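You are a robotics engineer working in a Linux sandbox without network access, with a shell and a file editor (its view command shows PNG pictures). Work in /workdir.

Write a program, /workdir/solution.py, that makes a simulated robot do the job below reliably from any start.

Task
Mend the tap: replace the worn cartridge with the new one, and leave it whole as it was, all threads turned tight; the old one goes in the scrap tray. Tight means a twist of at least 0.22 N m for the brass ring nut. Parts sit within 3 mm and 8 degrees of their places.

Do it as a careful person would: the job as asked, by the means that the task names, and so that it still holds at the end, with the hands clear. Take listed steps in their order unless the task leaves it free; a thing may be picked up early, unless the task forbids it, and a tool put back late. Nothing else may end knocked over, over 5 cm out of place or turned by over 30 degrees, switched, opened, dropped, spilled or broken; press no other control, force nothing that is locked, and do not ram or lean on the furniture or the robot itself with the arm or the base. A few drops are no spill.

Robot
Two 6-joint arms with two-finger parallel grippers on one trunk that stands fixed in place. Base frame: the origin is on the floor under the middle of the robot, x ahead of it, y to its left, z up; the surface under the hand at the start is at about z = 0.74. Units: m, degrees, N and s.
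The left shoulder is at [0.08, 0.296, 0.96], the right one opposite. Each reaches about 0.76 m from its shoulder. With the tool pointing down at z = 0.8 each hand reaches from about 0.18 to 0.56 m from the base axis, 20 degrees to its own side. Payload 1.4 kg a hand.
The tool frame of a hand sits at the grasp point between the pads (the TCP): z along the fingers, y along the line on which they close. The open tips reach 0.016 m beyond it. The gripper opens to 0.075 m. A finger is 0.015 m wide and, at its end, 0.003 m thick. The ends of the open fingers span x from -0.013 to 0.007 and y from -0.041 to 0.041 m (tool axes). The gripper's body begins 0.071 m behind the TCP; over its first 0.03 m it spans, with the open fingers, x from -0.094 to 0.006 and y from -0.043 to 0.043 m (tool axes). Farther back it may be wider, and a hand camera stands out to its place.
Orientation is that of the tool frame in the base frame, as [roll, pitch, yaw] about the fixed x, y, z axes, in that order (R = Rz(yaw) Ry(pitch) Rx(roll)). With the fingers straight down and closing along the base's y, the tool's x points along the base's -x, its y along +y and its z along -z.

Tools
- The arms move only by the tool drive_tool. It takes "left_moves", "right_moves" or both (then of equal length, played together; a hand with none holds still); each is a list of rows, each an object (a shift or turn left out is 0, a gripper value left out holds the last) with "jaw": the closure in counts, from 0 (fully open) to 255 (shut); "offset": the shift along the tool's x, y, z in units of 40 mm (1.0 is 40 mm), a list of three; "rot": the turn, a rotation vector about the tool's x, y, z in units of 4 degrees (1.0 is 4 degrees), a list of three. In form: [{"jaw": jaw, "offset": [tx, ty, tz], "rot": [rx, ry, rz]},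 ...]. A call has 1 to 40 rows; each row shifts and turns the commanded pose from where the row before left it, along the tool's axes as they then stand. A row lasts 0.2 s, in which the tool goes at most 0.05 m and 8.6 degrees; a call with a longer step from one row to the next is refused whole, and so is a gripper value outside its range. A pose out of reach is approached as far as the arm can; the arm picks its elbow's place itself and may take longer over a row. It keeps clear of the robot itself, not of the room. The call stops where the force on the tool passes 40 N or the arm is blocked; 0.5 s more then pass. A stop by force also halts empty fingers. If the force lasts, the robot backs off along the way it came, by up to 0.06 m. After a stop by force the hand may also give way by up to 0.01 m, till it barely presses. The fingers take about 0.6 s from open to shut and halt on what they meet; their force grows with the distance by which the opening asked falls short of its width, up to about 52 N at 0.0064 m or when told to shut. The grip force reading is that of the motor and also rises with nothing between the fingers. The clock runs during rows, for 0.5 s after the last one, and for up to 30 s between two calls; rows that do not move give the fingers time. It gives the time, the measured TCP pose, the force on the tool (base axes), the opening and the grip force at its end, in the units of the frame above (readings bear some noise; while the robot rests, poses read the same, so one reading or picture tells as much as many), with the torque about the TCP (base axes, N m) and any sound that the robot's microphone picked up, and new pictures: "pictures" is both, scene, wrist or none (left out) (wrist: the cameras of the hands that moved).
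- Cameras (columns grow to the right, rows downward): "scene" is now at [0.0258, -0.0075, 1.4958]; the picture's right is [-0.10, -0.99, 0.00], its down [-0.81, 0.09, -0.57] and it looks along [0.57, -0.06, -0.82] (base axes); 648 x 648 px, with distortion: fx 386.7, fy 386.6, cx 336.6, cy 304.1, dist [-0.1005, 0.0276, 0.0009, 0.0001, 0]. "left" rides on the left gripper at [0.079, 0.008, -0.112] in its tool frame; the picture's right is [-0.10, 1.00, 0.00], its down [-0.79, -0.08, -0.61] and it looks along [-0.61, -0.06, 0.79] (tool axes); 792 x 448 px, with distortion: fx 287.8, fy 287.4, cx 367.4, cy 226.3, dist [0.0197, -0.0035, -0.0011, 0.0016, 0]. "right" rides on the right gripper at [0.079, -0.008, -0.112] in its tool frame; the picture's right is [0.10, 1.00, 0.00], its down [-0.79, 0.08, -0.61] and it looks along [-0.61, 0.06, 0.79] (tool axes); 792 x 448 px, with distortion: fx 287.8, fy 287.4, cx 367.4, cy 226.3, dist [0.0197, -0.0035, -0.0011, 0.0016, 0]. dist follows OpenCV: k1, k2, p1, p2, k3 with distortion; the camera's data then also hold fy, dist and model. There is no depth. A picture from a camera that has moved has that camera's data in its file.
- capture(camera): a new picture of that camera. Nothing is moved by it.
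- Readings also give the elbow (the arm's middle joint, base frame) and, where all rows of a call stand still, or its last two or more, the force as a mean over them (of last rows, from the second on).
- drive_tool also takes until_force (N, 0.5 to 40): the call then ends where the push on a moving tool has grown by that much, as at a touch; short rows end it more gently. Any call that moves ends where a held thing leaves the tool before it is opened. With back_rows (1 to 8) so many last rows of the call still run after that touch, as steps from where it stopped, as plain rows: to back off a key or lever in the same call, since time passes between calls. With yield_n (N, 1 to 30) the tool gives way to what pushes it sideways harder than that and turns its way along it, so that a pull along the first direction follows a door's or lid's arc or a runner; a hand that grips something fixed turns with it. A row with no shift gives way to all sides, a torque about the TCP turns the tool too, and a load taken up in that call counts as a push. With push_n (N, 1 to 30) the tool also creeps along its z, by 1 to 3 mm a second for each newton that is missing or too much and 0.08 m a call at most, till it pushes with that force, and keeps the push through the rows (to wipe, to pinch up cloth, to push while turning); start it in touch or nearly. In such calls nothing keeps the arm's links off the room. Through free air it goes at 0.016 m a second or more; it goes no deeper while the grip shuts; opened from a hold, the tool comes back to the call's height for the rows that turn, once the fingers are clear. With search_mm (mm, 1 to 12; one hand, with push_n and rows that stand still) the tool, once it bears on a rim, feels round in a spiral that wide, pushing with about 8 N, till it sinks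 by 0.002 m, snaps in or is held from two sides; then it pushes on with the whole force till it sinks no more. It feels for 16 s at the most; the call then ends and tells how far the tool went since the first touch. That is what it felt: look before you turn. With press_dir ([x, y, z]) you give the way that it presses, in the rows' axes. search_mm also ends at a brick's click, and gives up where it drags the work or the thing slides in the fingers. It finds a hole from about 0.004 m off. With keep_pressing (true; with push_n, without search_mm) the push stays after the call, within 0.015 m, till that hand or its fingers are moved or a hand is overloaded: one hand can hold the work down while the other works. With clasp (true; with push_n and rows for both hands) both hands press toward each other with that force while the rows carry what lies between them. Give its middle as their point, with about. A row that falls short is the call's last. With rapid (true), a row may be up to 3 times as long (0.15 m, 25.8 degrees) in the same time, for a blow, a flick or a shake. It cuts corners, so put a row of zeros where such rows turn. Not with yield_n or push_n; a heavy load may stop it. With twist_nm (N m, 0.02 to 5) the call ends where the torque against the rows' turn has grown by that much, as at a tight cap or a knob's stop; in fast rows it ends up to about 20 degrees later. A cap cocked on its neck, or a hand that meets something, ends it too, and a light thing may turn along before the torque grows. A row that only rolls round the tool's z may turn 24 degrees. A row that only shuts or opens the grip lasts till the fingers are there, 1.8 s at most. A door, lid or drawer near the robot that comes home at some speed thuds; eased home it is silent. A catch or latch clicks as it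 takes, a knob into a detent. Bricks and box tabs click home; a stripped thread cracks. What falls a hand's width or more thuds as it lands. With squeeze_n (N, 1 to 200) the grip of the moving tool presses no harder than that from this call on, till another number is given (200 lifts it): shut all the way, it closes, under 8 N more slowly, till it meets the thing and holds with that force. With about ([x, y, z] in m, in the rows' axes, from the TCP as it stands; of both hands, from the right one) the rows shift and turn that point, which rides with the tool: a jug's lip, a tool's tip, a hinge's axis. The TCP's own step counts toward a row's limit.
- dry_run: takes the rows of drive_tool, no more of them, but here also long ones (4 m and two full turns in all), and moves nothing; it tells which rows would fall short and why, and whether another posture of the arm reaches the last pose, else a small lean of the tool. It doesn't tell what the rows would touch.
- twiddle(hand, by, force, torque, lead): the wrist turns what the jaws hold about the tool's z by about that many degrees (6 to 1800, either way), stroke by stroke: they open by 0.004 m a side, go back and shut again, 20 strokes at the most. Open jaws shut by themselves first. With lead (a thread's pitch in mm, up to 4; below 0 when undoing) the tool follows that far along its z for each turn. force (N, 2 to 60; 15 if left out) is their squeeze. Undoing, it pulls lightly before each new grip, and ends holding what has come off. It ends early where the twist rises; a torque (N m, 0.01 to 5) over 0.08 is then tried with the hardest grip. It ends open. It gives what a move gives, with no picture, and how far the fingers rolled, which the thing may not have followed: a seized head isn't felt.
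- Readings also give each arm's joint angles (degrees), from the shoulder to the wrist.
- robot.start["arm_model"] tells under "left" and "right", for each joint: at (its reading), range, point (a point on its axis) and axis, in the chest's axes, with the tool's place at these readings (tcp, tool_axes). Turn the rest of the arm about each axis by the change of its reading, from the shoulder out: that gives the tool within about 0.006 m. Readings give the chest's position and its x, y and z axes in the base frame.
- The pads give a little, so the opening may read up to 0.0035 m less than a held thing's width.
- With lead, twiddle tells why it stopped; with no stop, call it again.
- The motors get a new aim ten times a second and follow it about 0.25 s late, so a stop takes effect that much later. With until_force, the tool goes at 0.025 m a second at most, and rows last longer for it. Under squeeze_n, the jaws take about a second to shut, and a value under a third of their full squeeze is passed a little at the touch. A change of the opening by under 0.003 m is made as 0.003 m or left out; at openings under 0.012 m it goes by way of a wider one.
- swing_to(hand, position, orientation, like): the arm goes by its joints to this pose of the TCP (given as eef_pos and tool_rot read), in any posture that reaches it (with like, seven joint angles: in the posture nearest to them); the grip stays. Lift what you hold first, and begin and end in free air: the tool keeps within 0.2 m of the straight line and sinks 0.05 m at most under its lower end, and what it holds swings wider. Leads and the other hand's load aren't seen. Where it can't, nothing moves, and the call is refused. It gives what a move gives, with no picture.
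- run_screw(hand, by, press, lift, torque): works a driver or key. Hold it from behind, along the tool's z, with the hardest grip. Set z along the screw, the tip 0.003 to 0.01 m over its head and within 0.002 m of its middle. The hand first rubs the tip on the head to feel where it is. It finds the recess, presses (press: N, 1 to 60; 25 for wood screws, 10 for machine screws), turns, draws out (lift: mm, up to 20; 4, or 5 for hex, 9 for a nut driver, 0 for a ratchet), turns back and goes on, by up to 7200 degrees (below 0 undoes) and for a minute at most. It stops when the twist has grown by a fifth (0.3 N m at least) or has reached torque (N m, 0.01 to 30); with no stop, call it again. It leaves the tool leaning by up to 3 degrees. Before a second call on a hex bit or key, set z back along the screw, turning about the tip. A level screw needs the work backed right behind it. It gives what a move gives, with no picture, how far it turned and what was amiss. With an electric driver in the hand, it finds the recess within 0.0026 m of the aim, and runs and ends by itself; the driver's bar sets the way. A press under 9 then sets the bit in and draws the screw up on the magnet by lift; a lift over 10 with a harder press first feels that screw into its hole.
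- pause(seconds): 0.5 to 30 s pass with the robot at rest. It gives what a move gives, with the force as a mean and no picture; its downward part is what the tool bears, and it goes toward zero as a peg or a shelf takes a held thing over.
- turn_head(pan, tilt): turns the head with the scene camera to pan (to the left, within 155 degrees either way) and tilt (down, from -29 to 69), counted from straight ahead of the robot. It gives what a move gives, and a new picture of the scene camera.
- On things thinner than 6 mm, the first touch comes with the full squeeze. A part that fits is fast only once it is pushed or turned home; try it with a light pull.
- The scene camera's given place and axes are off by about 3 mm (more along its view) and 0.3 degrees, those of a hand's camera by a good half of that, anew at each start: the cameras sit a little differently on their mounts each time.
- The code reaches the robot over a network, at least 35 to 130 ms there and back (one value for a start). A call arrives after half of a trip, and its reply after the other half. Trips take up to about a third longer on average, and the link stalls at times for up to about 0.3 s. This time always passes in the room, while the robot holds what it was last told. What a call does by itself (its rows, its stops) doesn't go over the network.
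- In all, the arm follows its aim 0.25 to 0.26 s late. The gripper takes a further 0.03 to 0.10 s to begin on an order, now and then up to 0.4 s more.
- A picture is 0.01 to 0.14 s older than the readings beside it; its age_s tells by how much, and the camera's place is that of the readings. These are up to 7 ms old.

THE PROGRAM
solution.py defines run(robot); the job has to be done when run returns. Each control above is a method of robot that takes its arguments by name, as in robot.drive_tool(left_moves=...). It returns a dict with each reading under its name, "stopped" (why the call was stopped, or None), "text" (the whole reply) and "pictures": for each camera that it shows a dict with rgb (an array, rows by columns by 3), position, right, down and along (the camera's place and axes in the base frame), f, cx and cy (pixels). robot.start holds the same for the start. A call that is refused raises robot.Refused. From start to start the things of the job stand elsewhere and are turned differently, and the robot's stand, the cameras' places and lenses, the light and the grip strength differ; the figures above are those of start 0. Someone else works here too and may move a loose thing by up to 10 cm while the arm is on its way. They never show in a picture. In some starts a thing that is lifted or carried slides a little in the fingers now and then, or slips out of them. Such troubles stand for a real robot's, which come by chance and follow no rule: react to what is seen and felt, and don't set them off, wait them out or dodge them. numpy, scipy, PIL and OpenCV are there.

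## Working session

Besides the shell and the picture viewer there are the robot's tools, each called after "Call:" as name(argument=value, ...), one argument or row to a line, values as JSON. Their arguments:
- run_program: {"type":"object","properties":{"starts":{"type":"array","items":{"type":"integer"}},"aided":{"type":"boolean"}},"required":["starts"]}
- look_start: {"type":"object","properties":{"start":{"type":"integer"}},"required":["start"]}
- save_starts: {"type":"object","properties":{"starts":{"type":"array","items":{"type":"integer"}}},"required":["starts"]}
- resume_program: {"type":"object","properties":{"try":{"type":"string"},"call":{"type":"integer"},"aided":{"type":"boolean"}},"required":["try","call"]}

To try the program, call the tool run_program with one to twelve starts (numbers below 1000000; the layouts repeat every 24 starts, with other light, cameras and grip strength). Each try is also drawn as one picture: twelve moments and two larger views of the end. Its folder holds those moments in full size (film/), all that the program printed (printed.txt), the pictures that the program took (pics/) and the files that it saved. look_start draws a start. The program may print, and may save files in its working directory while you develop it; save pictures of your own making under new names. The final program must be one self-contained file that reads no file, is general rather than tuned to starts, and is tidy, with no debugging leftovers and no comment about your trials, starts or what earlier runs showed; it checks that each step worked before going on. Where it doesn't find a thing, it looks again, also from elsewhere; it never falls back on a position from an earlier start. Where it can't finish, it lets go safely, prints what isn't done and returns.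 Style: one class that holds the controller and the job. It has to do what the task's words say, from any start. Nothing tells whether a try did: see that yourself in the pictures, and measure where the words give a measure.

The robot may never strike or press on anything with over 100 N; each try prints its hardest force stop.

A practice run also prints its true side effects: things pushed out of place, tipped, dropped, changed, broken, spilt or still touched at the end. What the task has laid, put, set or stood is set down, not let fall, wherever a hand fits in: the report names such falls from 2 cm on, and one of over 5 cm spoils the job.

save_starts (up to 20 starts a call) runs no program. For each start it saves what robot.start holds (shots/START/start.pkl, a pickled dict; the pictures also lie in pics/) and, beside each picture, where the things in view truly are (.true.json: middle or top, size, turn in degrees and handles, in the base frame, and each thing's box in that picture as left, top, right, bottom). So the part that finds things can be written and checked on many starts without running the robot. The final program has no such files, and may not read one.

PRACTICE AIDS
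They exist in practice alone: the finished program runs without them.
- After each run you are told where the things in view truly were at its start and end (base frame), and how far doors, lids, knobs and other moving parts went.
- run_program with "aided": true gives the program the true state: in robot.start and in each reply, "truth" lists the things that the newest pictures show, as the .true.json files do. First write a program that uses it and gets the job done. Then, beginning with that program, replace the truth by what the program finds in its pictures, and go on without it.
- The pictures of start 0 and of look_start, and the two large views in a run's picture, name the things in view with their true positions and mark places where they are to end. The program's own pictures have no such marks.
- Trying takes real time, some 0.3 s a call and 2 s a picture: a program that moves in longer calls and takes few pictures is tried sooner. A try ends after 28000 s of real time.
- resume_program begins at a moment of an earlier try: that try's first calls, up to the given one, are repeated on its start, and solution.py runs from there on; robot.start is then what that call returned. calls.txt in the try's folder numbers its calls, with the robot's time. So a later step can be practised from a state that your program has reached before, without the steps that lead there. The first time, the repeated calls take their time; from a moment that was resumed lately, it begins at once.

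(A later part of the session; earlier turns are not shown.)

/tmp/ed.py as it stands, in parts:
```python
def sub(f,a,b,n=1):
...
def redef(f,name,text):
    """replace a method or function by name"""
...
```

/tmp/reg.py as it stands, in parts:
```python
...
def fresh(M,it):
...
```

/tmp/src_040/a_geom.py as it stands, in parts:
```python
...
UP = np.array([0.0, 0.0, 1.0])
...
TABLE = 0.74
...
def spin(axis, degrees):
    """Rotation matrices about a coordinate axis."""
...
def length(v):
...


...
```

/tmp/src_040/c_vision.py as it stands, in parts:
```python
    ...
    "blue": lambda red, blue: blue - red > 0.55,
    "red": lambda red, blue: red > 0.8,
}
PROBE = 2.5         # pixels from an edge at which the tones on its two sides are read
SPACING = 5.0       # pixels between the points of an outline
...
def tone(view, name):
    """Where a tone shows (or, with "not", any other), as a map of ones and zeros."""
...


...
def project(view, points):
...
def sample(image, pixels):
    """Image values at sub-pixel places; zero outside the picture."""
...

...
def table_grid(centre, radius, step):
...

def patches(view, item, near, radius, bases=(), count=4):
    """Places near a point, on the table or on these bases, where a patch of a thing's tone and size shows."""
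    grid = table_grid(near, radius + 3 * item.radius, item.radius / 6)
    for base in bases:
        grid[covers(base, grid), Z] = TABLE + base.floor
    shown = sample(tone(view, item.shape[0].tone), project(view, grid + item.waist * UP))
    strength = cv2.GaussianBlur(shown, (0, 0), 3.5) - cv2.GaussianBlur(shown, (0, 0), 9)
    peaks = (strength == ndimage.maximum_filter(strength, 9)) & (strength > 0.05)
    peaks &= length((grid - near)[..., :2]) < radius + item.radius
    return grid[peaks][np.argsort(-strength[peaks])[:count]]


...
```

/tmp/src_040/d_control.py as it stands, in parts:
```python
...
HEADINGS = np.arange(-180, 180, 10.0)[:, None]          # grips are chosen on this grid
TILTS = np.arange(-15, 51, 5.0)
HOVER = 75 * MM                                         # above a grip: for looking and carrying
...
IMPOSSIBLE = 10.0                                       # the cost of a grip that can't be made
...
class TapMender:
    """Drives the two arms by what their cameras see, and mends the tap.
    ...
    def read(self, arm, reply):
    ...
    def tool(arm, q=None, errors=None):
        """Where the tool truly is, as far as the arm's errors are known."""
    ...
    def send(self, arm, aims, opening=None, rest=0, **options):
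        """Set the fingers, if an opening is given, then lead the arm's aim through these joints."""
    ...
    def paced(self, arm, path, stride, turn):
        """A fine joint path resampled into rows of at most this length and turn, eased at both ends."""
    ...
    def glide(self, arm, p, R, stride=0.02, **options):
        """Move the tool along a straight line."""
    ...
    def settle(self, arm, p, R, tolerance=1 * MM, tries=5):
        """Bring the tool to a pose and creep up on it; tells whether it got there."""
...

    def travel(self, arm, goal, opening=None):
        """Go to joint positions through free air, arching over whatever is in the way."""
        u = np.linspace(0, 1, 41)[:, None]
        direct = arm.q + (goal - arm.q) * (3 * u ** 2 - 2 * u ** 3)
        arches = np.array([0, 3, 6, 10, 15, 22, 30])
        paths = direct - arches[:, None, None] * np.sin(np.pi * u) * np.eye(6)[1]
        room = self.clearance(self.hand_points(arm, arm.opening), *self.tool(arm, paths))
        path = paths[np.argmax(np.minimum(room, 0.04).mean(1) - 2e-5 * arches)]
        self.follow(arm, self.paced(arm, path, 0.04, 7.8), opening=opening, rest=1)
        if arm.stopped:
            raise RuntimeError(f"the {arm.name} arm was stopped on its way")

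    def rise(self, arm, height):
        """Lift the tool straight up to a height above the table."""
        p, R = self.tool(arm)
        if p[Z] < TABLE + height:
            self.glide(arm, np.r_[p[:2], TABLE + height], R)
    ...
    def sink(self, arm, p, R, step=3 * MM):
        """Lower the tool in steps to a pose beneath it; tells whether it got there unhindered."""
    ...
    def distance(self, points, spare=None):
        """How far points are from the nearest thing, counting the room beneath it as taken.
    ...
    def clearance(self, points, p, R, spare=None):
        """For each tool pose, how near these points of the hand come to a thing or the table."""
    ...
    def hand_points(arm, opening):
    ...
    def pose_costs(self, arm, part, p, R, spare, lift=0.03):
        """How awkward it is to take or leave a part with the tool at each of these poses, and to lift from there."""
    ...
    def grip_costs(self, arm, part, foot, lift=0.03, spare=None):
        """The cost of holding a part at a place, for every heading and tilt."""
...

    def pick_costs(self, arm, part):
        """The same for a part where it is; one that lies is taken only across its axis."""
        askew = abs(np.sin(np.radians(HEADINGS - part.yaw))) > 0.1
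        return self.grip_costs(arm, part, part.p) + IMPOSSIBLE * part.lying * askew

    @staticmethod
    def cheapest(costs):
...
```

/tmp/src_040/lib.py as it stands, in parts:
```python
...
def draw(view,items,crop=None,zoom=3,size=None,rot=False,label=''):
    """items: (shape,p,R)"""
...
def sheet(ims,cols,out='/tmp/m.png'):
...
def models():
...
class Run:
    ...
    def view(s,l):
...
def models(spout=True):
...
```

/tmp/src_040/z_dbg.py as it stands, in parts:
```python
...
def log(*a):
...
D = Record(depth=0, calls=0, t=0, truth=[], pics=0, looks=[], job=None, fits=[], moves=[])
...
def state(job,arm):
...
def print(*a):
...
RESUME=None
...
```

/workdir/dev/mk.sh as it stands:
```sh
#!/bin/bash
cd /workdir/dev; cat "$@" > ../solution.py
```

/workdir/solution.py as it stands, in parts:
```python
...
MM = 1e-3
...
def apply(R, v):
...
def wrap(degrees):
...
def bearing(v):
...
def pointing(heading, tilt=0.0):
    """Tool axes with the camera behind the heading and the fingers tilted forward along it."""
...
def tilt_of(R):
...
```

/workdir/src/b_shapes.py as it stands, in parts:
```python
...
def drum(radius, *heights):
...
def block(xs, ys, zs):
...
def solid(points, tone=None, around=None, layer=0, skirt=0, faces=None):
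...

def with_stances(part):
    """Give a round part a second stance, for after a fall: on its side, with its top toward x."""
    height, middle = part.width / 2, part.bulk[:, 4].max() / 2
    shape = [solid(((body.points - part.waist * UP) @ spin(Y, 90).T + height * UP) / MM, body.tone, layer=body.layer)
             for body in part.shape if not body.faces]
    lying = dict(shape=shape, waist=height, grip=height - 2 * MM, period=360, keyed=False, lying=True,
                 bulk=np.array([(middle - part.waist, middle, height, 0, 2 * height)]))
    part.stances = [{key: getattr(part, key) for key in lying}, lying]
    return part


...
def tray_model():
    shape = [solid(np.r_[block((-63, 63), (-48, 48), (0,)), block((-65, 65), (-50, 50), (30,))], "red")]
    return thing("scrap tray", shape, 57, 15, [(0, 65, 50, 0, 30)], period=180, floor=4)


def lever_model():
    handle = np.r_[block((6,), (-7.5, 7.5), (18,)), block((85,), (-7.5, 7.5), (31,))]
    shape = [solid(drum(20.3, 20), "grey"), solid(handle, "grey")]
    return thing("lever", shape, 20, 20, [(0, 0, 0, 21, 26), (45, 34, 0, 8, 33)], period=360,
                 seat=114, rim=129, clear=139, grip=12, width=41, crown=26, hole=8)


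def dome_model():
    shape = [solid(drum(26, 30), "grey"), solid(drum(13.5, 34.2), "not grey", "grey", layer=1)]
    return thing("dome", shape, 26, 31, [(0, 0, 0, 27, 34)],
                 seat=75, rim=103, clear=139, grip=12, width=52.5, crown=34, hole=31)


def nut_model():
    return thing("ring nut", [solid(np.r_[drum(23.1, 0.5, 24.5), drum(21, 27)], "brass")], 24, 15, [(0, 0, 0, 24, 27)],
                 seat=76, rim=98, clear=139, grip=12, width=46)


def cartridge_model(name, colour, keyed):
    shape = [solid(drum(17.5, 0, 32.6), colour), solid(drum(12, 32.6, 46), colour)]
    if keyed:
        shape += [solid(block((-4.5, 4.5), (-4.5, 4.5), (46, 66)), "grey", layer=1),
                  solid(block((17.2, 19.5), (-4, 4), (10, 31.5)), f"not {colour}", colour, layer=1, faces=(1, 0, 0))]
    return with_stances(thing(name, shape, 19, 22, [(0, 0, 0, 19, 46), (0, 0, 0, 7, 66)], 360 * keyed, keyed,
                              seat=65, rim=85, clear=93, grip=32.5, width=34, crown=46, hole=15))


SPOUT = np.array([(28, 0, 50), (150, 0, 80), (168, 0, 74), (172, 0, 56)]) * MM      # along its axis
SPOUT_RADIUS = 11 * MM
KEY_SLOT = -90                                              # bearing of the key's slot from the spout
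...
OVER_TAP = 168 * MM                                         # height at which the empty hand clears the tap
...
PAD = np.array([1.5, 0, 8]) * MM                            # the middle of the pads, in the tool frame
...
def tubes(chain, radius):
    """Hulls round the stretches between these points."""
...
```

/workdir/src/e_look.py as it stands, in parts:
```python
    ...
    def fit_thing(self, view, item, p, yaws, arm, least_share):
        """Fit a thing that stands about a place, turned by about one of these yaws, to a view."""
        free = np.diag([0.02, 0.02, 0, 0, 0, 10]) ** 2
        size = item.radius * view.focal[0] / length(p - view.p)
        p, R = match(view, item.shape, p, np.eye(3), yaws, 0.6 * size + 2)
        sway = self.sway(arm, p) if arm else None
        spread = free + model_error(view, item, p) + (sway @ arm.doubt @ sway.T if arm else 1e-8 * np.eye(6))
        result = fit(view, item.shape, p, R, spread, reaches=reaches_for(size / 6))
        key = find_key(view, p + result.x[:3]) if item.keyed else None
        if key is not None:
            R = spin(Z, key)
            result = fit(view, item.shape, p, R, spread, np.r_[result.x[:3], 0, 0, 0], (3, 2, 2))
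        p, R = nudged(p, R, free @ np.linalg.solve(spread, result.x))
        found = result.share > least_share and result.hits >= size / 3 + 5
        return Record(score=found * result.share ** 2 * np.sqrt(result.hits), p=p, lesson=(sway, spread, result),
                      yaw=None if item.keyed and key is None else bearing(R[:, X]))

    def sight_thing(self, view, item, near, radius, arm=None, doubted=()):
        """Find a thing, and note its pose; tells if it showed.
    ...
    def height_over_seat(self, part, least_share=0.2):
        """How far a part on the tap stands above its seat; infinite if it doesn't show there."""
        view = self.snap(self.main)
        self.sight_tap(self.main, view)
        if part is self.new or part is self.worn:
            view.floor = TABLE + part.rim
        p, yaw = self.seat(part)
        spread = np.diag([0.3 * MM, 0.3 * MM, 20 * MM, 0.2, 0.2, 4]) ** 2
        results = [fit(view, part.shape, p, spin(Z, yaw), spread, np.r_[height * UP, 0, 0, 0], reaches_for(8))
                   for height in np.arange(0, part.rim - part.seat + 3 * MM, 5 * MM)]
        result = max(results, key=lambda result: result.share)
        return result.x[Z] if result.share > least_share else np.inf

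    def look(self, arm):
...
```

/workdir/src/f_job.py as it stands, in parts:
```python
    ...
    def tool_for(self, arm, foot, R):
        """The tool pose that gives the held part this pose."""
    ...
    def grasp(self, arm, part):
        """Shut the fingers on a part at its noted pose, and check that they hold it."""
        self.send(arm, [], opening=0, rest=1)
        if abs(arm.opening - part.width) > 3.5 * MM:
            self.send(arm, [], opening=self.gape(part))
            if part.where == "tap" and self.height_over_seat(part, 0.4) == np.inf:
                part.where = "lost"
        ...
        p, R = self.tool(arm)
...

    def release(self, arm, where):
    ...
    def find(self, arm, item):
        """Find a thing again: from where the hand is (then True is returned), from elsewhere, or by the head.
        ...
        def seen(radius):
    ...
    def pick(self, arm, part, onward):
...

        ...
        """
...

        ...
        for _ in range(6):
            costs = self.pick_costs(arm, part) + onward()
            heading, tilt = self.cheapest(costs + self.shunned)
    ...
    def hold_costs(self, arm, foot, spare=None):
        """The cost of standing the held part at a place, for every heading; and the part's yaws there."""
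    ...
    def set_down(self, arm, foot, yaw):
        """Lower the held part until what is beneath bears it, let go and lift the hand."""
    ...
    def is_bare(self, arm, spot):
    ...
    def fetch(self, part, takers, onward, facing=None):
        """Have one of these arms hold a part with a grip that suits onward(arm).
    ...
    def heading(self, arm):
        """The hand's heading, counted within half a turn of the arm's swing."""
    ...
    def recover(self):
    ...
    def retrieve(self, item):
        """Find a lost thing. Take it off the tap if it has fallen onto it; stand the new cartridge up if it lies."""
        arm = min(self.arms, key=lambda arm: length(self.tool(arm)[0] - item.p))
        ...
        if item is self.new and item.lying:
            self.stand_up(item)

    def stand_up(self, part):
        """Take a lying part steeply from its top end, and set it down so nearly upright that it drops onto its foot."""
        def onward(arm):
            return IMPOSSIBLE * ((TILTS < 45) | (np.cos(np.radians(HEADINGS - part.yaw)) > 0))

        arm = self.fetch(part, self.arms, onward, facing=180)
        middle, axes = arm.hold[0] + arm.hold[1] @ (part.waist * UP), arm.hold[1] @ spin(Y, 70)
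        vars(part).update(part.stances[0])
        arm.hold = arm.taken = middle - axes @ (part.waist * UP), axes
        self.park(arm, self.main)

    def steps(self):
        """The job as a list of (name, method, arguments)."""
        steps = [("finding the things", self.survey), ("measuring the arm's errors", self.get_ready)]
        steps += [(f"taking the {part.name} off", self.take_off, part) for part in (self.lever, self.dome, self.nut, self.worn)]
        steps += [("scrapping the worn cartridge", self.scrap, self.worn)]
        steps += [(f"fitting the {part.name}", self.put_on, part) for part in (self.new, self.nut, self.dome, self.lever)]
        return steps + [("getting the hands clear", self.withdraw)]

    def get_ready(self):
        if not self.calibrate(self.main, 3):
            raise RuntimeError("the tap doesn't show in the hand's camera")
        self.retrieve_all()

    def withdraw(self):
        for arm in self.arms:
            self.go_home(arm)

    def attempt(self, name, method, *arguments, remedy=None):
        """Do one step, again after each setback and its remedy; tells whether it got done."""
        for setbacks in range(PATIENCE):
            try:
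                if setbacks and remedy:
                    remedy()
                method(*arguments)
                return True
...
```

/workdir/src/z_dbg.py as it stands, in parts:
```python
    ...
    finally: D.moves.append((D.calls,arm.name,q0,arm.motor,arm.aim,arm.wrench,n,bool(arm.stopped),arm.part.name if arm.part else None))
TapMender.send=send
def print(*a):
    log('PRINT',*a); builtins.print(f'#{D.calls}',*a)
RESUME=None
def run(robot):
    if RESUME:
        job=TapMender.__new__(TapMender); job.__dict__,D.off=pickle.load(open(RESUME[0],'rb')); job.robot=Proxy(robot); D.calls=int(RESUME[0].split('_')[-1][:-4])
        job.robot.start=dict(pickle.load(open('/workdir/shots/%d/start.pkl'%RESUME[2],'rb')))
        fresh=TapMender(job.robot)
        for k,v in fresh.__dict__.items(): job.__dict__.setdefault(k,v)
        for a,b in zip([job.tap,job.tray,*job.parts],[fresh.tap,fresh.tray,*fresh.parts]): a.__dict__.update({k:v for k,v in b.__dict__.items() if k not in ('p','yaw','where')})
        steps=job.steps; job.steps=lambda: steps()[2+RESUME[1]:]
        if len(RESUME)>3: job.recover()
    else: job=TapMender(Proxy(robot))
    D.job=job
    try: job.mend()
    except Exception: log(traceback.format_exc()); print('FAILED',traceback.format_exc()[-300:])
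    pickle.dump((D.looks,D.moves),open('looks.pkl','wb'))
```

View /tmp/m.png

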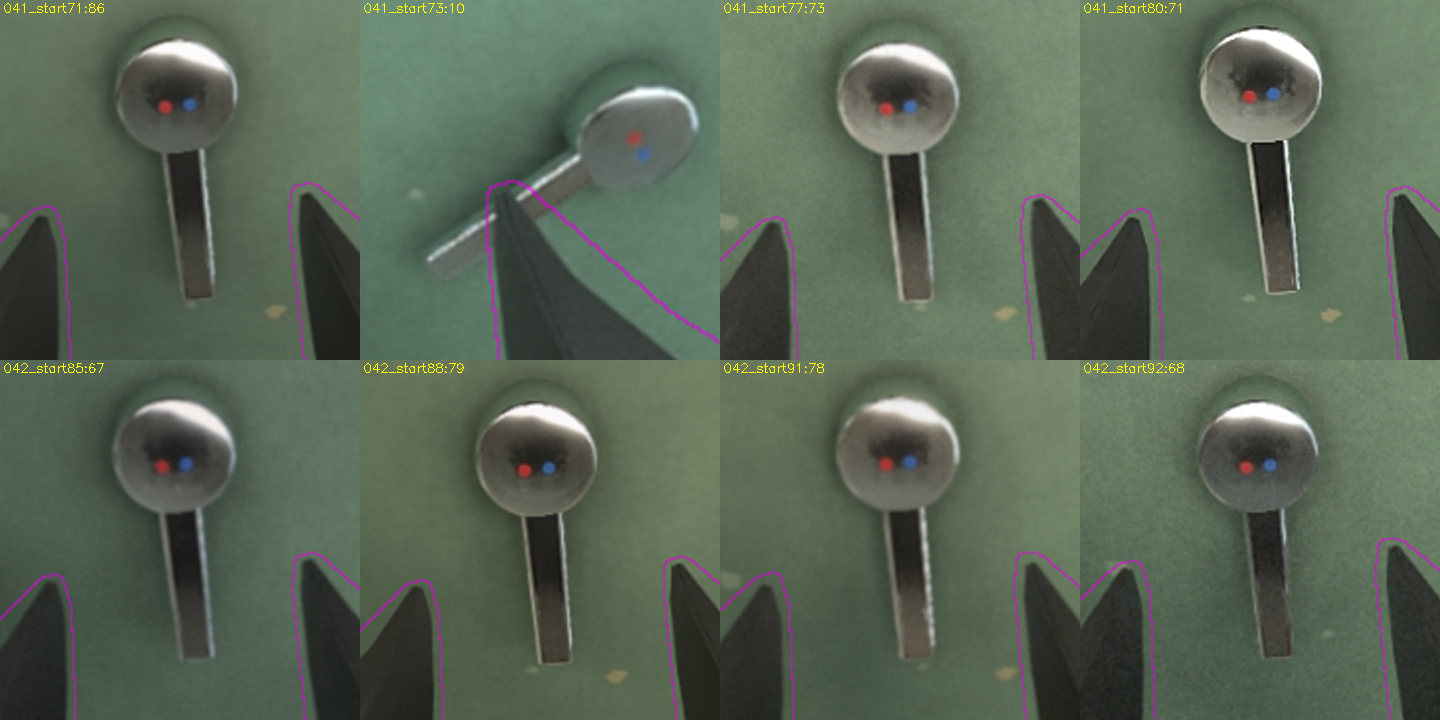

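```bash
cd /workdir; cat > /tmp/t11.py <<'EOF'
exec(open('/workdir/src/lib.py').read())
rows=[]
for d in sorted(glob.glob('/workdir/runs/03[6-9]*')+glob.glob('/workdir/runs/04*')):
    if not os.path.exists(d+'/looks.pkl'): continue
    r=Run(os.path.basename(d)); seen=set(); out=[]
    for l in r.looks:
        if l['kind']!='sight_thing' or l['item'].name!='lever' or l['arm'] is None or l['pic'] in seen: continue
        seen.add(l['pic'])
        t=[t for t in l['truth'] if t['name']=='tap lever' and 'centre' in t]
        if not t or len(out)>7: continue
        t=t[0]
        if 20<t['tilt']<160: continue
        v=r.view(l); p=np.array(t['centre'])+l['off']-spin(Z,t['yaw'])@[0.0325,0,0]; p[2]=TABLE+0.025
        px=project(v,table_grid(p,0.012,0.001)+0.025*UP)
        op=sample(v.open.astype(np.float32),px)
        if op.mean()<0.9: continue
        dif=sample(v.red-v.blue,px)
        out.append(f"{'I' if t['tilt']>90 else 'U'}{length(p-v.p)*1e3:.0f}:{dif.max():.2f}/{dif.min():.2f}/{sample(tone(v,'red'),px).sum():.0f}")
    if out and (any(o[0]=='I' for o in out) or len(rows)%3==0): print(os.path.basename(d),*out)
    rows.append(out)
U=[o for r in rows for o in r if o[0]=='U']
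print(len(U),sorted(U,key=lambda o:float(o.split(':')[1].split('/')[0]))[:8])
EOF
python3 /tmp/t11.py
```

```text
036_start44 U194:1.10/-0.98/14 U164:1.16/-1.03/15 U134:1.20/-1.04/16
036_start48 U194:1.16/-0.98/14 U161:1.25/-1.06/14 U131:1.28/-1.11/16
036_start51 U278:0.97/-0.78/9 U173:0.99/-0.69/8 U156:0.79/-0.49/3 U177:0.97/-0.72/6 U155:0.80/-0.54/4 U175:0.93/-0.69/6 U277:0.85/-0.51/12 U154:0.78/-0.54/4
036_start54 U195:1.02/-0.89/12 U165:1.13/-0.99/12 U136:1.19/-1.00/14
037_start57 U194:0.97/-0.79/12 U208:0.56/-0.31/0 U195:0.90/-0.70/10 U162:1.00/-0.81/12 U132:1.11/-0.90/13
038_start59 U196:0.95/-0.81/13 U166:1.07/-0.96/15 U134:1.17/-1.03/16
038_start62 U267:0.72/-0.70/3
039_start65 U197:1.06/-0.95/13 U165:1.18/-1.02/14 U136:1.22/-1.08/14
040_start70 I344:0.15/-0.04/0 I439:0.27/0.06/0
041_start71 U191:1.05/-0.89/14 U163:1.13/-0.99/16 U132:1.21/-1.05/16
041_start74 U197:1.03/-0.91/11 U165:1.10/-0.99/13 U134:1.20/-1.06/13
041_start78 U195:1.06/-0.95/12 U164:1.17/-1.05/13 U133:1.23/-1.08/15
041_start81 U193:0.95/-0.73/11 U161:1.03/-0.81/13 U132:1.15/-0.95/15
042_start84 I250:0.13/-0.02/0 I210:0.19/0.03/0 I196:0.19/0.02/0 I203:0.12/-0.00/0 I203:0.17/0.02/0 I201:0.15/0.03/0 I195:0.21/0.02/0 I201:0.16/-0.00/0
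042_start87 U199:0.88/-0.84/12 U165:1.05/-0.95/16 U136:1.13/-1.00/19
042_start89 I347:0.10/-0.43/0 I198:0.18/-0.29/0 I283:0.22/-0.10/0 I279:0.22/-0.08/0 I161:0.13/-0.43/0 I134:0.27/-0.27/0 I198:0.12/-0.34/0 I162:0.13/-0.46/0
042_start90 U193:1.08/-0.89/12 U166:1.13/-1.02/12 U135:1.25/-1.08/13
137 ['U208:0.56/-0.31/0', 'U267:0.72/-0.70/3', 'U307:0.73/-0.55/4', 'U231:0.77/-0.72/2', 'U154:0.78/-0.54/4', 'U156:0.79/-0.49/3', 'U155:0.80/-0.54/4', 'U277:0.85/-0.51/12']
```

```bash
cd /workdir; grep -n "lying" src/[a-f]*.py src/z_dbg.py | cut -c1-170; grep -n "def thing" src/*.py
```

```text
src/b_shapes.py:32:                  period=period, keyed=keyed, lying=False, stances=[{}], p=None, yaw=0.0,
src/b_shapes.py:41:    lying = dict(shape=shape, waist=height, grip=height - 2 * MM, period=360, keyed=False, lying=True,
src/b_shapes.py:43:    part.stances = [{key: getattr(part, key) for key in lying}, lying]
src/d_control.py:296:        return self.grip_costs(arm, part, part.p) + IMPOSSIBLE * part.lying * askew
src/f_job.py:81:        hovered, lying = None, part.lying
src/f_job.py:93:            if part.lying != lying:
src/f_job.py:526:            if item.where == "lost" or item is self.new and item.lying:
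src/f_job.py:536:        if item is not self.tray and length((item.p - self.tap.p)[:2]) < 0.04 and not item.lying:
src/f_job.py:546:        if item is self.new and item.lying:
src/f_job.py:550:        """Take a lying part steeply from its top end, and set it down so nearly upright that it drops onto its foot."""
src/z_dbg.py:91:            log(head,'pic',D.pics,r,fs,*([(it.p-self.tap.p)*1e3,f'{it.yaw:.0f}'+' LYING'*it.lying,cmp(it,it.p,spin(Z,it.yaw))] if r else []))
src/b_shapes.py:22:def thing(name, shape, radius, waist, bulk, period=0, keyed=False, **sizes):
src/d_control.py:235:    def things(self):
```

```bash
cd /workdir; cat > /tmp/e2.py <<'EOF'
exec(open('/tmp/ed.py').read())
redef('b_shapes.py','thing','''
def thing(name, shape, radius, waist, bulk, period=0, keyed=False, dotted=False, askew=90, **sizes):
    """A thing's model. waist: the height of its middle as it shows; period: the turn after which
    it looks the same (0 if round); bulk: rounded boxes (x, half length, half width, radius, top);
    keyed, dotted: whether it shows a key on its side, or the hot and cold dots on its top.
    Parts also have: seat, the height of their foot on the tap; rim, that at which they stall if
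    offered off-centre; clear, that at which they are free of the tap; grip, the height of the pads
    over their foot; width, between the fingers; askew, how far the hand may be turned from their x;
    and, for pressing on them with the fingertips, crown, the height of their top, and hole, the
    opening that straddles its middle.
    The tap and the tray have a floor, the height at which other things stand on or in them.
    """
    return Record(name=name, shape=shape, radius=radius * MM, waist=waist * MM, bulk=np.array(bulk) * MM,
                  period=period, keyed=keyed, dotted=dotted, askew=askew, lying=None, stances=[{}],
                  p=None, yaw=0.0, where="table", once_lost=False, guesses=[], **{k: v * MM for k, v in sizes.items()})
''')
redef('b_shapes.py','with_stances','''
def tumbled(shape, middle, R, height):
    """A shape turned about the point so high on its axis, which comes to lie at the given height."""
    return [solid((body.points / MM - middle * UP) @ R.T + height * UP, body.tone, layer=body.layer) for body in shape]


def stance(shape, waist, bulk, grip, width, askew, **remedy):
    """A way in which a part may lie after a fall, with the remedy for it: the hand takes it with its heading
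    turned from the part's x, and with the least tilt or more; then, over a free spot, the pads go through
    the moves (how far ahead of the spot, how high, the change of tilt, and the lean to the right).
    """
    return dict(shape=shape, waist=waist * MM, bulk=np.array(bulk) * MM, grip=grip * MM, width=width * MM,
                askew=askew, period=360, keyed=False, dotted=False, lying=Record(**remedy))


def with_stances(part, *others):
    part.stances = [{key: getattr(part, key) for key in others[0]}, *others]
    return part
''')
redef('b_shapes.py','lever_model','''
def lever_model():
    handle = solid(np.r_[block((6,), (-7.5, 7.5), (18,)), block((85,), (-7.5, 7.5), (31,))], "grey")
    lever = thing("lever", [solid(drum(20.3, 20), "grey"), handle], 20, 20, [(0, 0, 0, 21, 26), (45, 34, 0, 8, 33)],
                  period=360, dotted=True, askew=40, seat=114, rim=129, clear=139, grip=12, width=41, crown=26, hole=8)

    # From upside down, the handle is turned under; its tip stays on the table while the hub swivels in the pads.
    swivel = [(87 * np.sin(angle) - 86, 4 + 87 * np.cos(angle), tilt, 0)
              for angle, tilt in zip(np.radians(np.linspace(22, 78, 8)), np.linspace(-103, -60, 8))]
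    shape = tumbled([solid(drum(20.3, 0), "grey", layer=1), handle], 12, spin(Y, -6) @ spin(X, 180), 12.7)
    stances = [stance(shape, 25, [(0, 0, 0, 21, 27), (45, 34, 0, 8, 12)], grip=14.5, width=41, askew=40,
                      turn=0, least_tilt=40, moves=swivel)]
    for side in (1, -1):
        hub = drum(20.5, 0, 20)
        edge = np.r_[block((20,), (7.5 * side,), (17, 22.5)), block((85,), (7.5 * side,), (27.5, 33))]
        shape = tumbled([solid(hub[hub[:, Y] * side > 16], "grey", layer=1), solid(edge, "grey")],
                        12, spin(Y, 9) @ spin(X, 90 * side), 20.5)
        stances.append(stance(shape, 38, [(0, 21, 13, 0, 41), (45, 34, 12, 8, 30)], grip=31, width=25, askew=6,
                              turn=0, least_tilt=-15, moves=[(0, 38, 0, -50 * side)]))
    return with_stances(lever, *stances)
''')
redef('b_shapes.py','cartridge_model','''
def cartridge_model(name, colour, keyed):
    shape = [solid(drum(17.5, 0, 32.6), colour), solid(drum(12, 32.6, 46), colour)]
    if keyed:
        shape += [solid(block((-4.5, 4.5), (-4.5, 4.5), (46, 66)), "grey", layer=1),
                  solid(block((17.2, 19.5), (-4, 4), (10, 31.5)), f"not {colour}", colour, layer=1, faces=(1, 0, 0))]
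    cartridge = thing(name, shape, 19, 22, [(0, 0, 0, 19, 46), (0, 0, 0, 7, 66)], 360 * keyed, keyed,
                      seat=65, rim=85, clear=93, grip=32.5, width=34, crown=46, hole=15)
    return with_stances(cartridge, stance(tumbled(shape[:3], 22, spin(Y, 90), 17), 17, [(11, 33, 17, 0, 34)], grip=15,
                                          width=34, askew=6, turn=180, least_tilt=45, moves=[(0, 37, -70, 0)]))
''')
sub('c_vision.py','''    "red": lambda red, blue: red > 0.8,
''','''    "red": lambda red, blue: red > 0.8,
    "hot": lambda red, blue: red - blue > 0.42,
''')
sub('c_vision.py','''def patches(''','''def shows_dot(view, p):
    """Whether the red dot shows on the hub of the lever at p."""
    return sample(tone(view, "hot"), project(view, table_grid(p, 11 * MM, MM) + (p[Z] - TABLE + 25 * MM) * UP)).max() > 0.5


def patches(''')
redef('d_control.py','pick_costs','''
    def pick_costs(self, arm, part):
        """The same for a part where it is."""
        askew = abs(wrap(2 * (HEADINGS - part.yaw))) / 2
        return self.grip_costs(arm, part, part.p) + IMPOSSIBLE * (askew > part.askew)
''')
redef('d_control.py','travel','''
    def travel(self, arm, goal, opening=None):
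        """Go to joint positions through free air, arching no higher than what is in the way calls for."""
        u = np.linspace(0, 1, 41)[:, None]
        direct = arm.q + (goal - arm.q) * (3 * u ** 2 - 2 * u ** 3)
        arches = np.array([0, 2, 4, 6, 8, 11, 15, 22, 30])
        paths = direct - arches[:, None, None] * np.sin(np.pi * u) * np.eye(6)[1]
        p, R = self.tool(arm, paths)
        room = self.clearance(self.hand_points(arm, arm.opening), p, R)
        from_ends = np.minimum(*(room[0, end] + 0.2 * length(p[0] - p[0, end]) for end in (0, -1)))
        wanted = np.minimum(from_ends + 0.02 * np.sin(np.pi * u[:, 0]), 0.03 if arm.part else 0.045)
        path = paths[np.argmin(np.maximum(wanted - room, 0).max(1) + 2e-4 * arches)]
        self.follow(arm, self.paced(arm, path, 0.04, 7.8), opening=opening, rest=1)
        if arm.stopped:
            raise RuntimeError(f"the {arm.name} arm was stopped on its way")
''')
sub('e_look.py','''        found = result.share > least_share and result.hits >= size / 3 + 5
''','''        found = result.share > least_share and result.hits >= size / 3 + 5
        if arm and item.once_lost and item.name == self.lever.name:
            found *= 1 if shows_dot(view, p) == item.dotted else 0.3
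''')
sub('e_look.py','''        result = max(results, key=lambda result: result.share)
        return result.x[Z] if result.share > least_share else np.inf
''','''        results = [result for result in results if result.share > least_share and result.x[Z] > -8 * MM]
        return max(results, key=lambda result: result.share).x[Z] if results else np.inf
''')
sub('f_job.py','if part.lying != lying:','if part.lying is not lying:')
sub('f_job.py','''        self.send(arm, [], opening=0, rest=1)
''','''        self.send(arm, [], opening=0, rest=1, squeeze_n=FULL_SQUEEZE)
''')
sub('d_control.py','''TIGHT = ''','''LIGHT_SQUEEZE, FULL_SQUEEZE = 5, 200                    # N; the light one lets a part swivel in the pads
TIGHT = ''')
redef('f_job.py','park','''
    def come_over_spot(self, arm, taker, ways):
        """Carry the held part over a free spot that suits the arm which will take it from there.

        ways(spot) gives the costs of the ways to set it down there, and the tool's pose over the spot for each.
        Returns the spot and the number of the way.
        """
        for _ in range(5):
            spots = self.spots[self.distance(self.spots) > 0.06]
            reach = {a.name: length((spots - a.base)[:, :2]) for a in self.arms}
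            effort = (abs(reach[arm.name] - 0.36) + abs(reach[taker.name] - 0.36)
                      + 3 * np.maximum(0.10 - self.distance(spots), 0))
            if taker is arm:
                effort += 0.7 * length(spots - self.tap.p) + 0.5 * np.maximum(0.6 - np.max(list(reach.values()), 0), 0)
            spot = spots[min(np.argsort(effort)[:90:6], key=lambda index: ways(spots[index])[0].min() + 5 * effort[index])]
            costs, p, R = ways(spot)
            way = costs.argmin()
            self.travel(arm, self.reach(arm, p[way], R[way]))
            if self.is_bare(arm, spot):
                return spot, way
            self.spots = self.spots[length(self.spots - spot) > 0.05]
        raise RuntimeError(f"there is no free spot for the {arm.part.name}")

    def park(self, arm, taker, facing=None):
        """Stand the held part on a free spot; with facing, its x is to point that way from the taker's line of reach."""
        def ways(spot):
            costs, yaws = self.hold_costs(arm, spot)
            if facing is not None:
                costs = costs + 0.03 * np.maximum(abs(wrap(yaws - bearing(spot - taker.base) - facing)) - 20, 0)
            return costs, *self.tool_for(arm, spot + HOVER * UP, spin(Z, yaws))

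        spot, way = self.come_over_spot(arm, taker, ways)
        self.set_down(arm, spot, self.hold_costs(arm, spot)[1][way])
''')
sub('f_job.py','''item.where == "lost" or item is self.new and item.lying:''','''item.where == "lost" or item.lying and item is not self.worn:''')
sub('f_job.py','''stand the new cartridge up if it lies."""''','''stand it up if it lies and is still needed."""''')
sub('f_job.py','''        if item is self.new and item.lying:
            self.stand_up(item)''','''        if item.lying and item is not self.worn:
            self.stand_up(item)''')
redef('f_job.py','stand_up','''
    def stand_up(self, part):
        """Take a lying part, and set it down so nearly upright that it tips onto its foot."""
        def onward(arm):
            return IMPOSSIBLE * ((TILTS < remedy.least_tilt) | (abs(wrap(HEADINGS - part.yaw - remedy.turn)) > 10))

        def poses(spot):
            """The tool's poses through the moves, for every heading."""
            ahead, up, tilt, lean = np.transpose([np.add(remedy.moves[0], (0, 35, 0, 0)), *remedy.moves])
            R = spin(Z, HEADINGS) @ spin(X, lean) @ pointing(0, taken_at + tilt)
            return spot + apply(spin(Z, HEADINGS), np.c_[ahead, 0 * up, up] * MM) - R @ PAD, R

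        def ways(spot):
            p, R = poses(spot)
            return self.pose_costs(Record(**{**vars(arm), "part": None}), part, p, R, None).max(1), p[:, 0], R[:, 0]

        remedy = part.lying
        arm = self.fetch(part, self.arms, onward, facing=remedy.turn)
        taken_at = tilt_of(self.tool(arm)[1])
        spot, way = self.come_over_spot(arm, self.main, ways)
        p, R = (moves[way] for moves in poses(spot))
        self.settle(arm, p[1], R[1], 2 * MM, tries=3)
        self.send(arm, [], rest=3, squeeze_n=LIGHT_SQUEEZE)
        for pose in zip(p[2:], R[2:]):
            self.glide(arm, *pose, stride=0.008, free=False)
        self.sink(arm, p[-1] - 15 * MM * UP, R[-1])
        self.release(arm, "lost")
        self.glide(arm, p[-1] - R[-1] @ (40 * MM * UP), R[-1])
        self.rise(arm, OVER_TAP)
        part.p = spot
        self.find(arm, part)
        part.where = "table"
        if part.lying:
            raise RuntimeError(f"the {part.name} didn't stand up")
''')
sub('z_dbg.py',"+' LYING'*it.lying","+(' LYING%d'%[s.get('lying') is it.lying for s in it.stances].index(True) if it.lying else '')")
sub('z_dbg.py',"""TapMender.send=send
""","""TapMender.send=send
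_follow=TapMender.follow
def follow(self,arm,path,*a,**k):
    if 'opening' in k and arm.part: log(' carry zmax %.0f'%((self.tool(arm,np.array(path))[0][:,2].max()-TABLE)*1e3), 'room %.0f'%(1e3*self.clearance(self.hand_points(arm,arm.opening),*self.tool(arm,np.array(path))).min()))
    _follow(self,arm,path,*a,**k)
    if k.get('free') is False and D.depth and arm.part and arm.part.lying: log(' follow',state(self,arm))
TapMender.follow=follow
""")
sub('z_dbg.py',"""steps()[2+RESUME[1]:]""","""steps()[2+RESUME[1]:][:STEPS]""")
sub('z_dbg.py',"RESUME=None\n","RESUME=None\nSTEPS=99\n")
sub('z_dbg.py',"""        for a,b in zip([job.tap,job.tray,*job.parts],[fresh.tap,fresh.tray,*fresh.parts]): a.__dict__.update({k:v for k,v in b.__dict__.items() if k not in ('p','yaw','where')})
""","""        for a,b in zip([job.tap,job.tray,*job.parts],[fresh.tap,fresh.tray,*fresh.parts]): a.__dict__.update({k:v for k,v in b.__dict__.items() if k not in ('p','yaw','where')})
        job.tap.shape.append(solid(tubes(SPOUT, SPOUT_RADIUS + 2 * MM)[0] / MM, layer=2))
""")
sub('z_dbg.py',"""        if len(RESUME)>3: job.recover()
""","""        D.job=job
        if len(RESUME)>3: job.attempt('recovering',job.recover)
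""")
sub('mk.sh','true\n' if open('/workdir/src/mk.sh').read().endswith('true\n') else 'true','[ -n "$STEPS" ] && sed -i "s#^STEPS=99#STEPS=$STEPS#" ../solution.py\ntrue\n')
EOF
python3 /tmp/e2.py; src/mk.sh; cat > /tmp/t12.py <<'EOF'
exec(open('/workdir/src/lib.py').read())
import sys,copy
ims=[]
for spec in sys.argv[1:]:
    d,ks=spec.split(':'); r=Run(d)
    for k in map(int,ks.split(',')):
        l=[x for x in r.looks if x['pic']==k and x['kind']=='sight_thing'][0]; v=r.view(l)
        J=TapMender.__new__(TapMender); M=models(); J.tap=M['tap']; J.tap.p,J.tap.yaw=l['tap'].p,l['tap'].yaw; J.tray=M['scrap tray']; J.lever=it=M['lever']; it.where='lost'
        sc=[]; f=J.fit_thing
        def ft(view,m,*a):
            o=f(view,m,*a); sc.append(([s['lying'] is m.lying for s in it.stances].index(True),o.score,o.lesson[2].share)); return o
        J.fit_thing=ft
        t0=time.time(); ok=J.sight_thing(v,it,*l['args'],copy.deepcopy(l['arm']))
        t=[t for t in l['truth'] if t['name']=='tap lever' and 'centre' in t]
        best=[max((s[1:] for s in sc if s[0]==i),default=(0,0)) for i in range(4)]
        print(d,k,ok,'%.1fs'%(time.time()-t0),' '.join('%.1f/%.2f'%b for b in best),end=' ')
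        if ok and t:
            t=t[0]; print('tilt',t['tilt'],'dp',(it.p+spin(Z,it.yaw)@[0.0325,0,0]-l['off']-t['centre'])[:2]*1e3,'dyaw %.1f'%wrap(it.yaw-t['yaw']),end='')
        print()
        if ok:
            p=it.p+spin(Z,it.yaw)@[0.03,0,0.02]; c=project(v,p); h=int(max(30,0.07*v.focal[0]/length(p-v.p)))
            ims.append(draw(v,[(it.shape,it.p,spin(Z,it.yaw))],crop=(c,h),size=300,label=f'{d}:{k}'))
sheet(ims,5)
EOF
python3 /tmp/t12.py 042_start84:9,72,73,74 042_start89:11,115,135 042_start86:9,10,11,12,13,14 041_start73:10 040_start70:13
```

```text
042_start84 9 True 1.4s 1.3/0.93 4.7/0.96 0.0/0.22 0.0/0.31 tilt 174 dp [ 7.31 -8.64] dyaw 25.0
042_start84 72 True 1.2s 1.2/0.82 3.1/0.73 0.0/0.19 0.0/0.21 tilt 174 dp [-2.82  2.66] dyaw -3.4
042_start84 73 True 2.1s 0.7/0.59 3.1/0.67 0.0/0.35 0.0/0.36 tilt 174 dp [-0.41 -1.61] dyaw 2.2
042_start84 74 True 1.5s 1.0/0.68 3.1/0.67 0.0/0.27 0.0/0.24 tilt 174 dp [-1.55  1.29] dyaw -1.3
042_start89 11 True 1.5s 0.8/0.70 4.6/0.91 0.0/0.26 0.0/0.29 tilt 174 dp [-6.43  0.95] dyaw -0.7
042_start89 115 True 2.2s 0.0/0.46 5.3/0.85 0.0/0.29 0.0/0.31 tilt 174 dp [-0.98 -0.8 ] dyaw 0.0
042_start89 135 True 1.6s 0.8/0.65 5.6/0.87 0.0/0.33 0.0/0.36 tilt 174 dp [-1.27  4.88] dyaw 0.4
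042_start86 9 True 1.3s 0.0/0.41 0.0/0.31 2.9/0.76 0.0/0.50 tilt 90 dp [0.1  4.03] dyaw 0.9
042_start86 10 True 1.7s 0.0/0.32 0.0/0.41 2.2/0.72 0.0/0.42 tilt 90 dp [-2.17  4.25] dyaw 1.1
042_start86 11 True 1.6s 0.0/0.43 0.0/0.39 2.9/0.80 0.0/0.46 tilt 90 dp [0.39 3.26] dyaw 2.3
042_start86 12 True 1.5s 0.0/0.29 0.0/0.37 2.8/0.70 0.0/0.67 tilt 90 dp [-1.67  6.59] dyaw 0.7
042_start86 13 True 1.6s 0.0/0.37 0.0/0.38 2.9/0.71 0.0/0.56 tilt 90 dp [2.32 3.75] dyaw 0.4
042_start86 14 True 1.5s 0.0/0.36 0.0/0.38 3.4/0.72 0.0/0.45 tilt 90 dp [1.69 7.31] dyaw 0.2
041_start73 10 True 1.6s 5.2/0.93 0.9/0.74 0.0/0.31 0.0/0.60 tilt 0 dp [0.93 3.39] dyaw -0.1
040_start70 13 True 1.4s 0.4/0.59 0.0/0.39 0.0/0.38 0.0/0.44 tilt 174 dp [-11.42   2.75] dyaw -20.7
```

View /tmp/m.png

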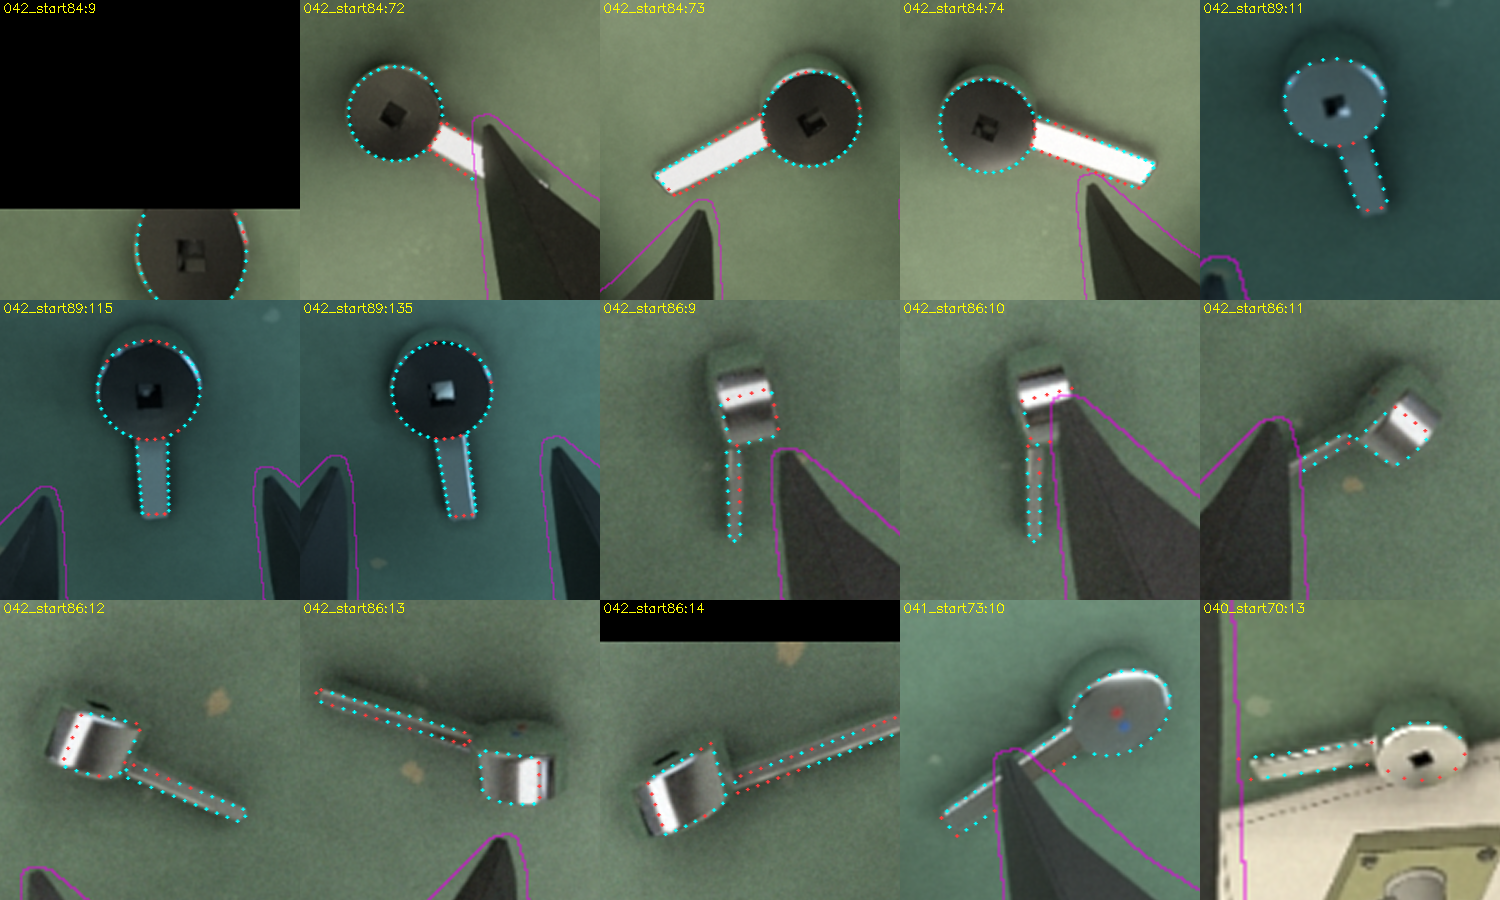

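```bash
cd /workdir; ls; wc -l src/*.py; cat src/mk.sh
```

```text
__pycache__
dev
pics
runs
shots
solution.py
src
start0
  119 src/a_geom.py
  165 src/b_shapes.py
  222 src/c_vision.py
  305 src/d_control.py
  244 src/e_look.py
  632 src/f_job.py
   60 src/lib.py
  133 src/z_dbg.py
 1880 total
#!/bin/bash
# mk.sh [final | statefile step layout]
cd /workdir/src
if [ "$1" = final ]; then cat [a-f]_*.py > ../solution.py
else cat [a-f]_*.py z_dbg.py > ../solution.py
  [ -n "$1" ] && sed -i "s#^RESUME=None#RESUME=('/workdir/runs/$1',$2,$3)#" ../solution.py
fi
python3 -m py_compile ../solution.py
[ -n "$DROP" ] && sed -i "s#^DROP=0#DROP=$DROP#; s#^DROP_PARTS=''#DROP_PARTS='$PARTS'#" ../solution.py
[ -n "$STEPS" ] && sed -i "s#^STEPS=99#STEPS=$STEPS#" ../solution.py
true
```

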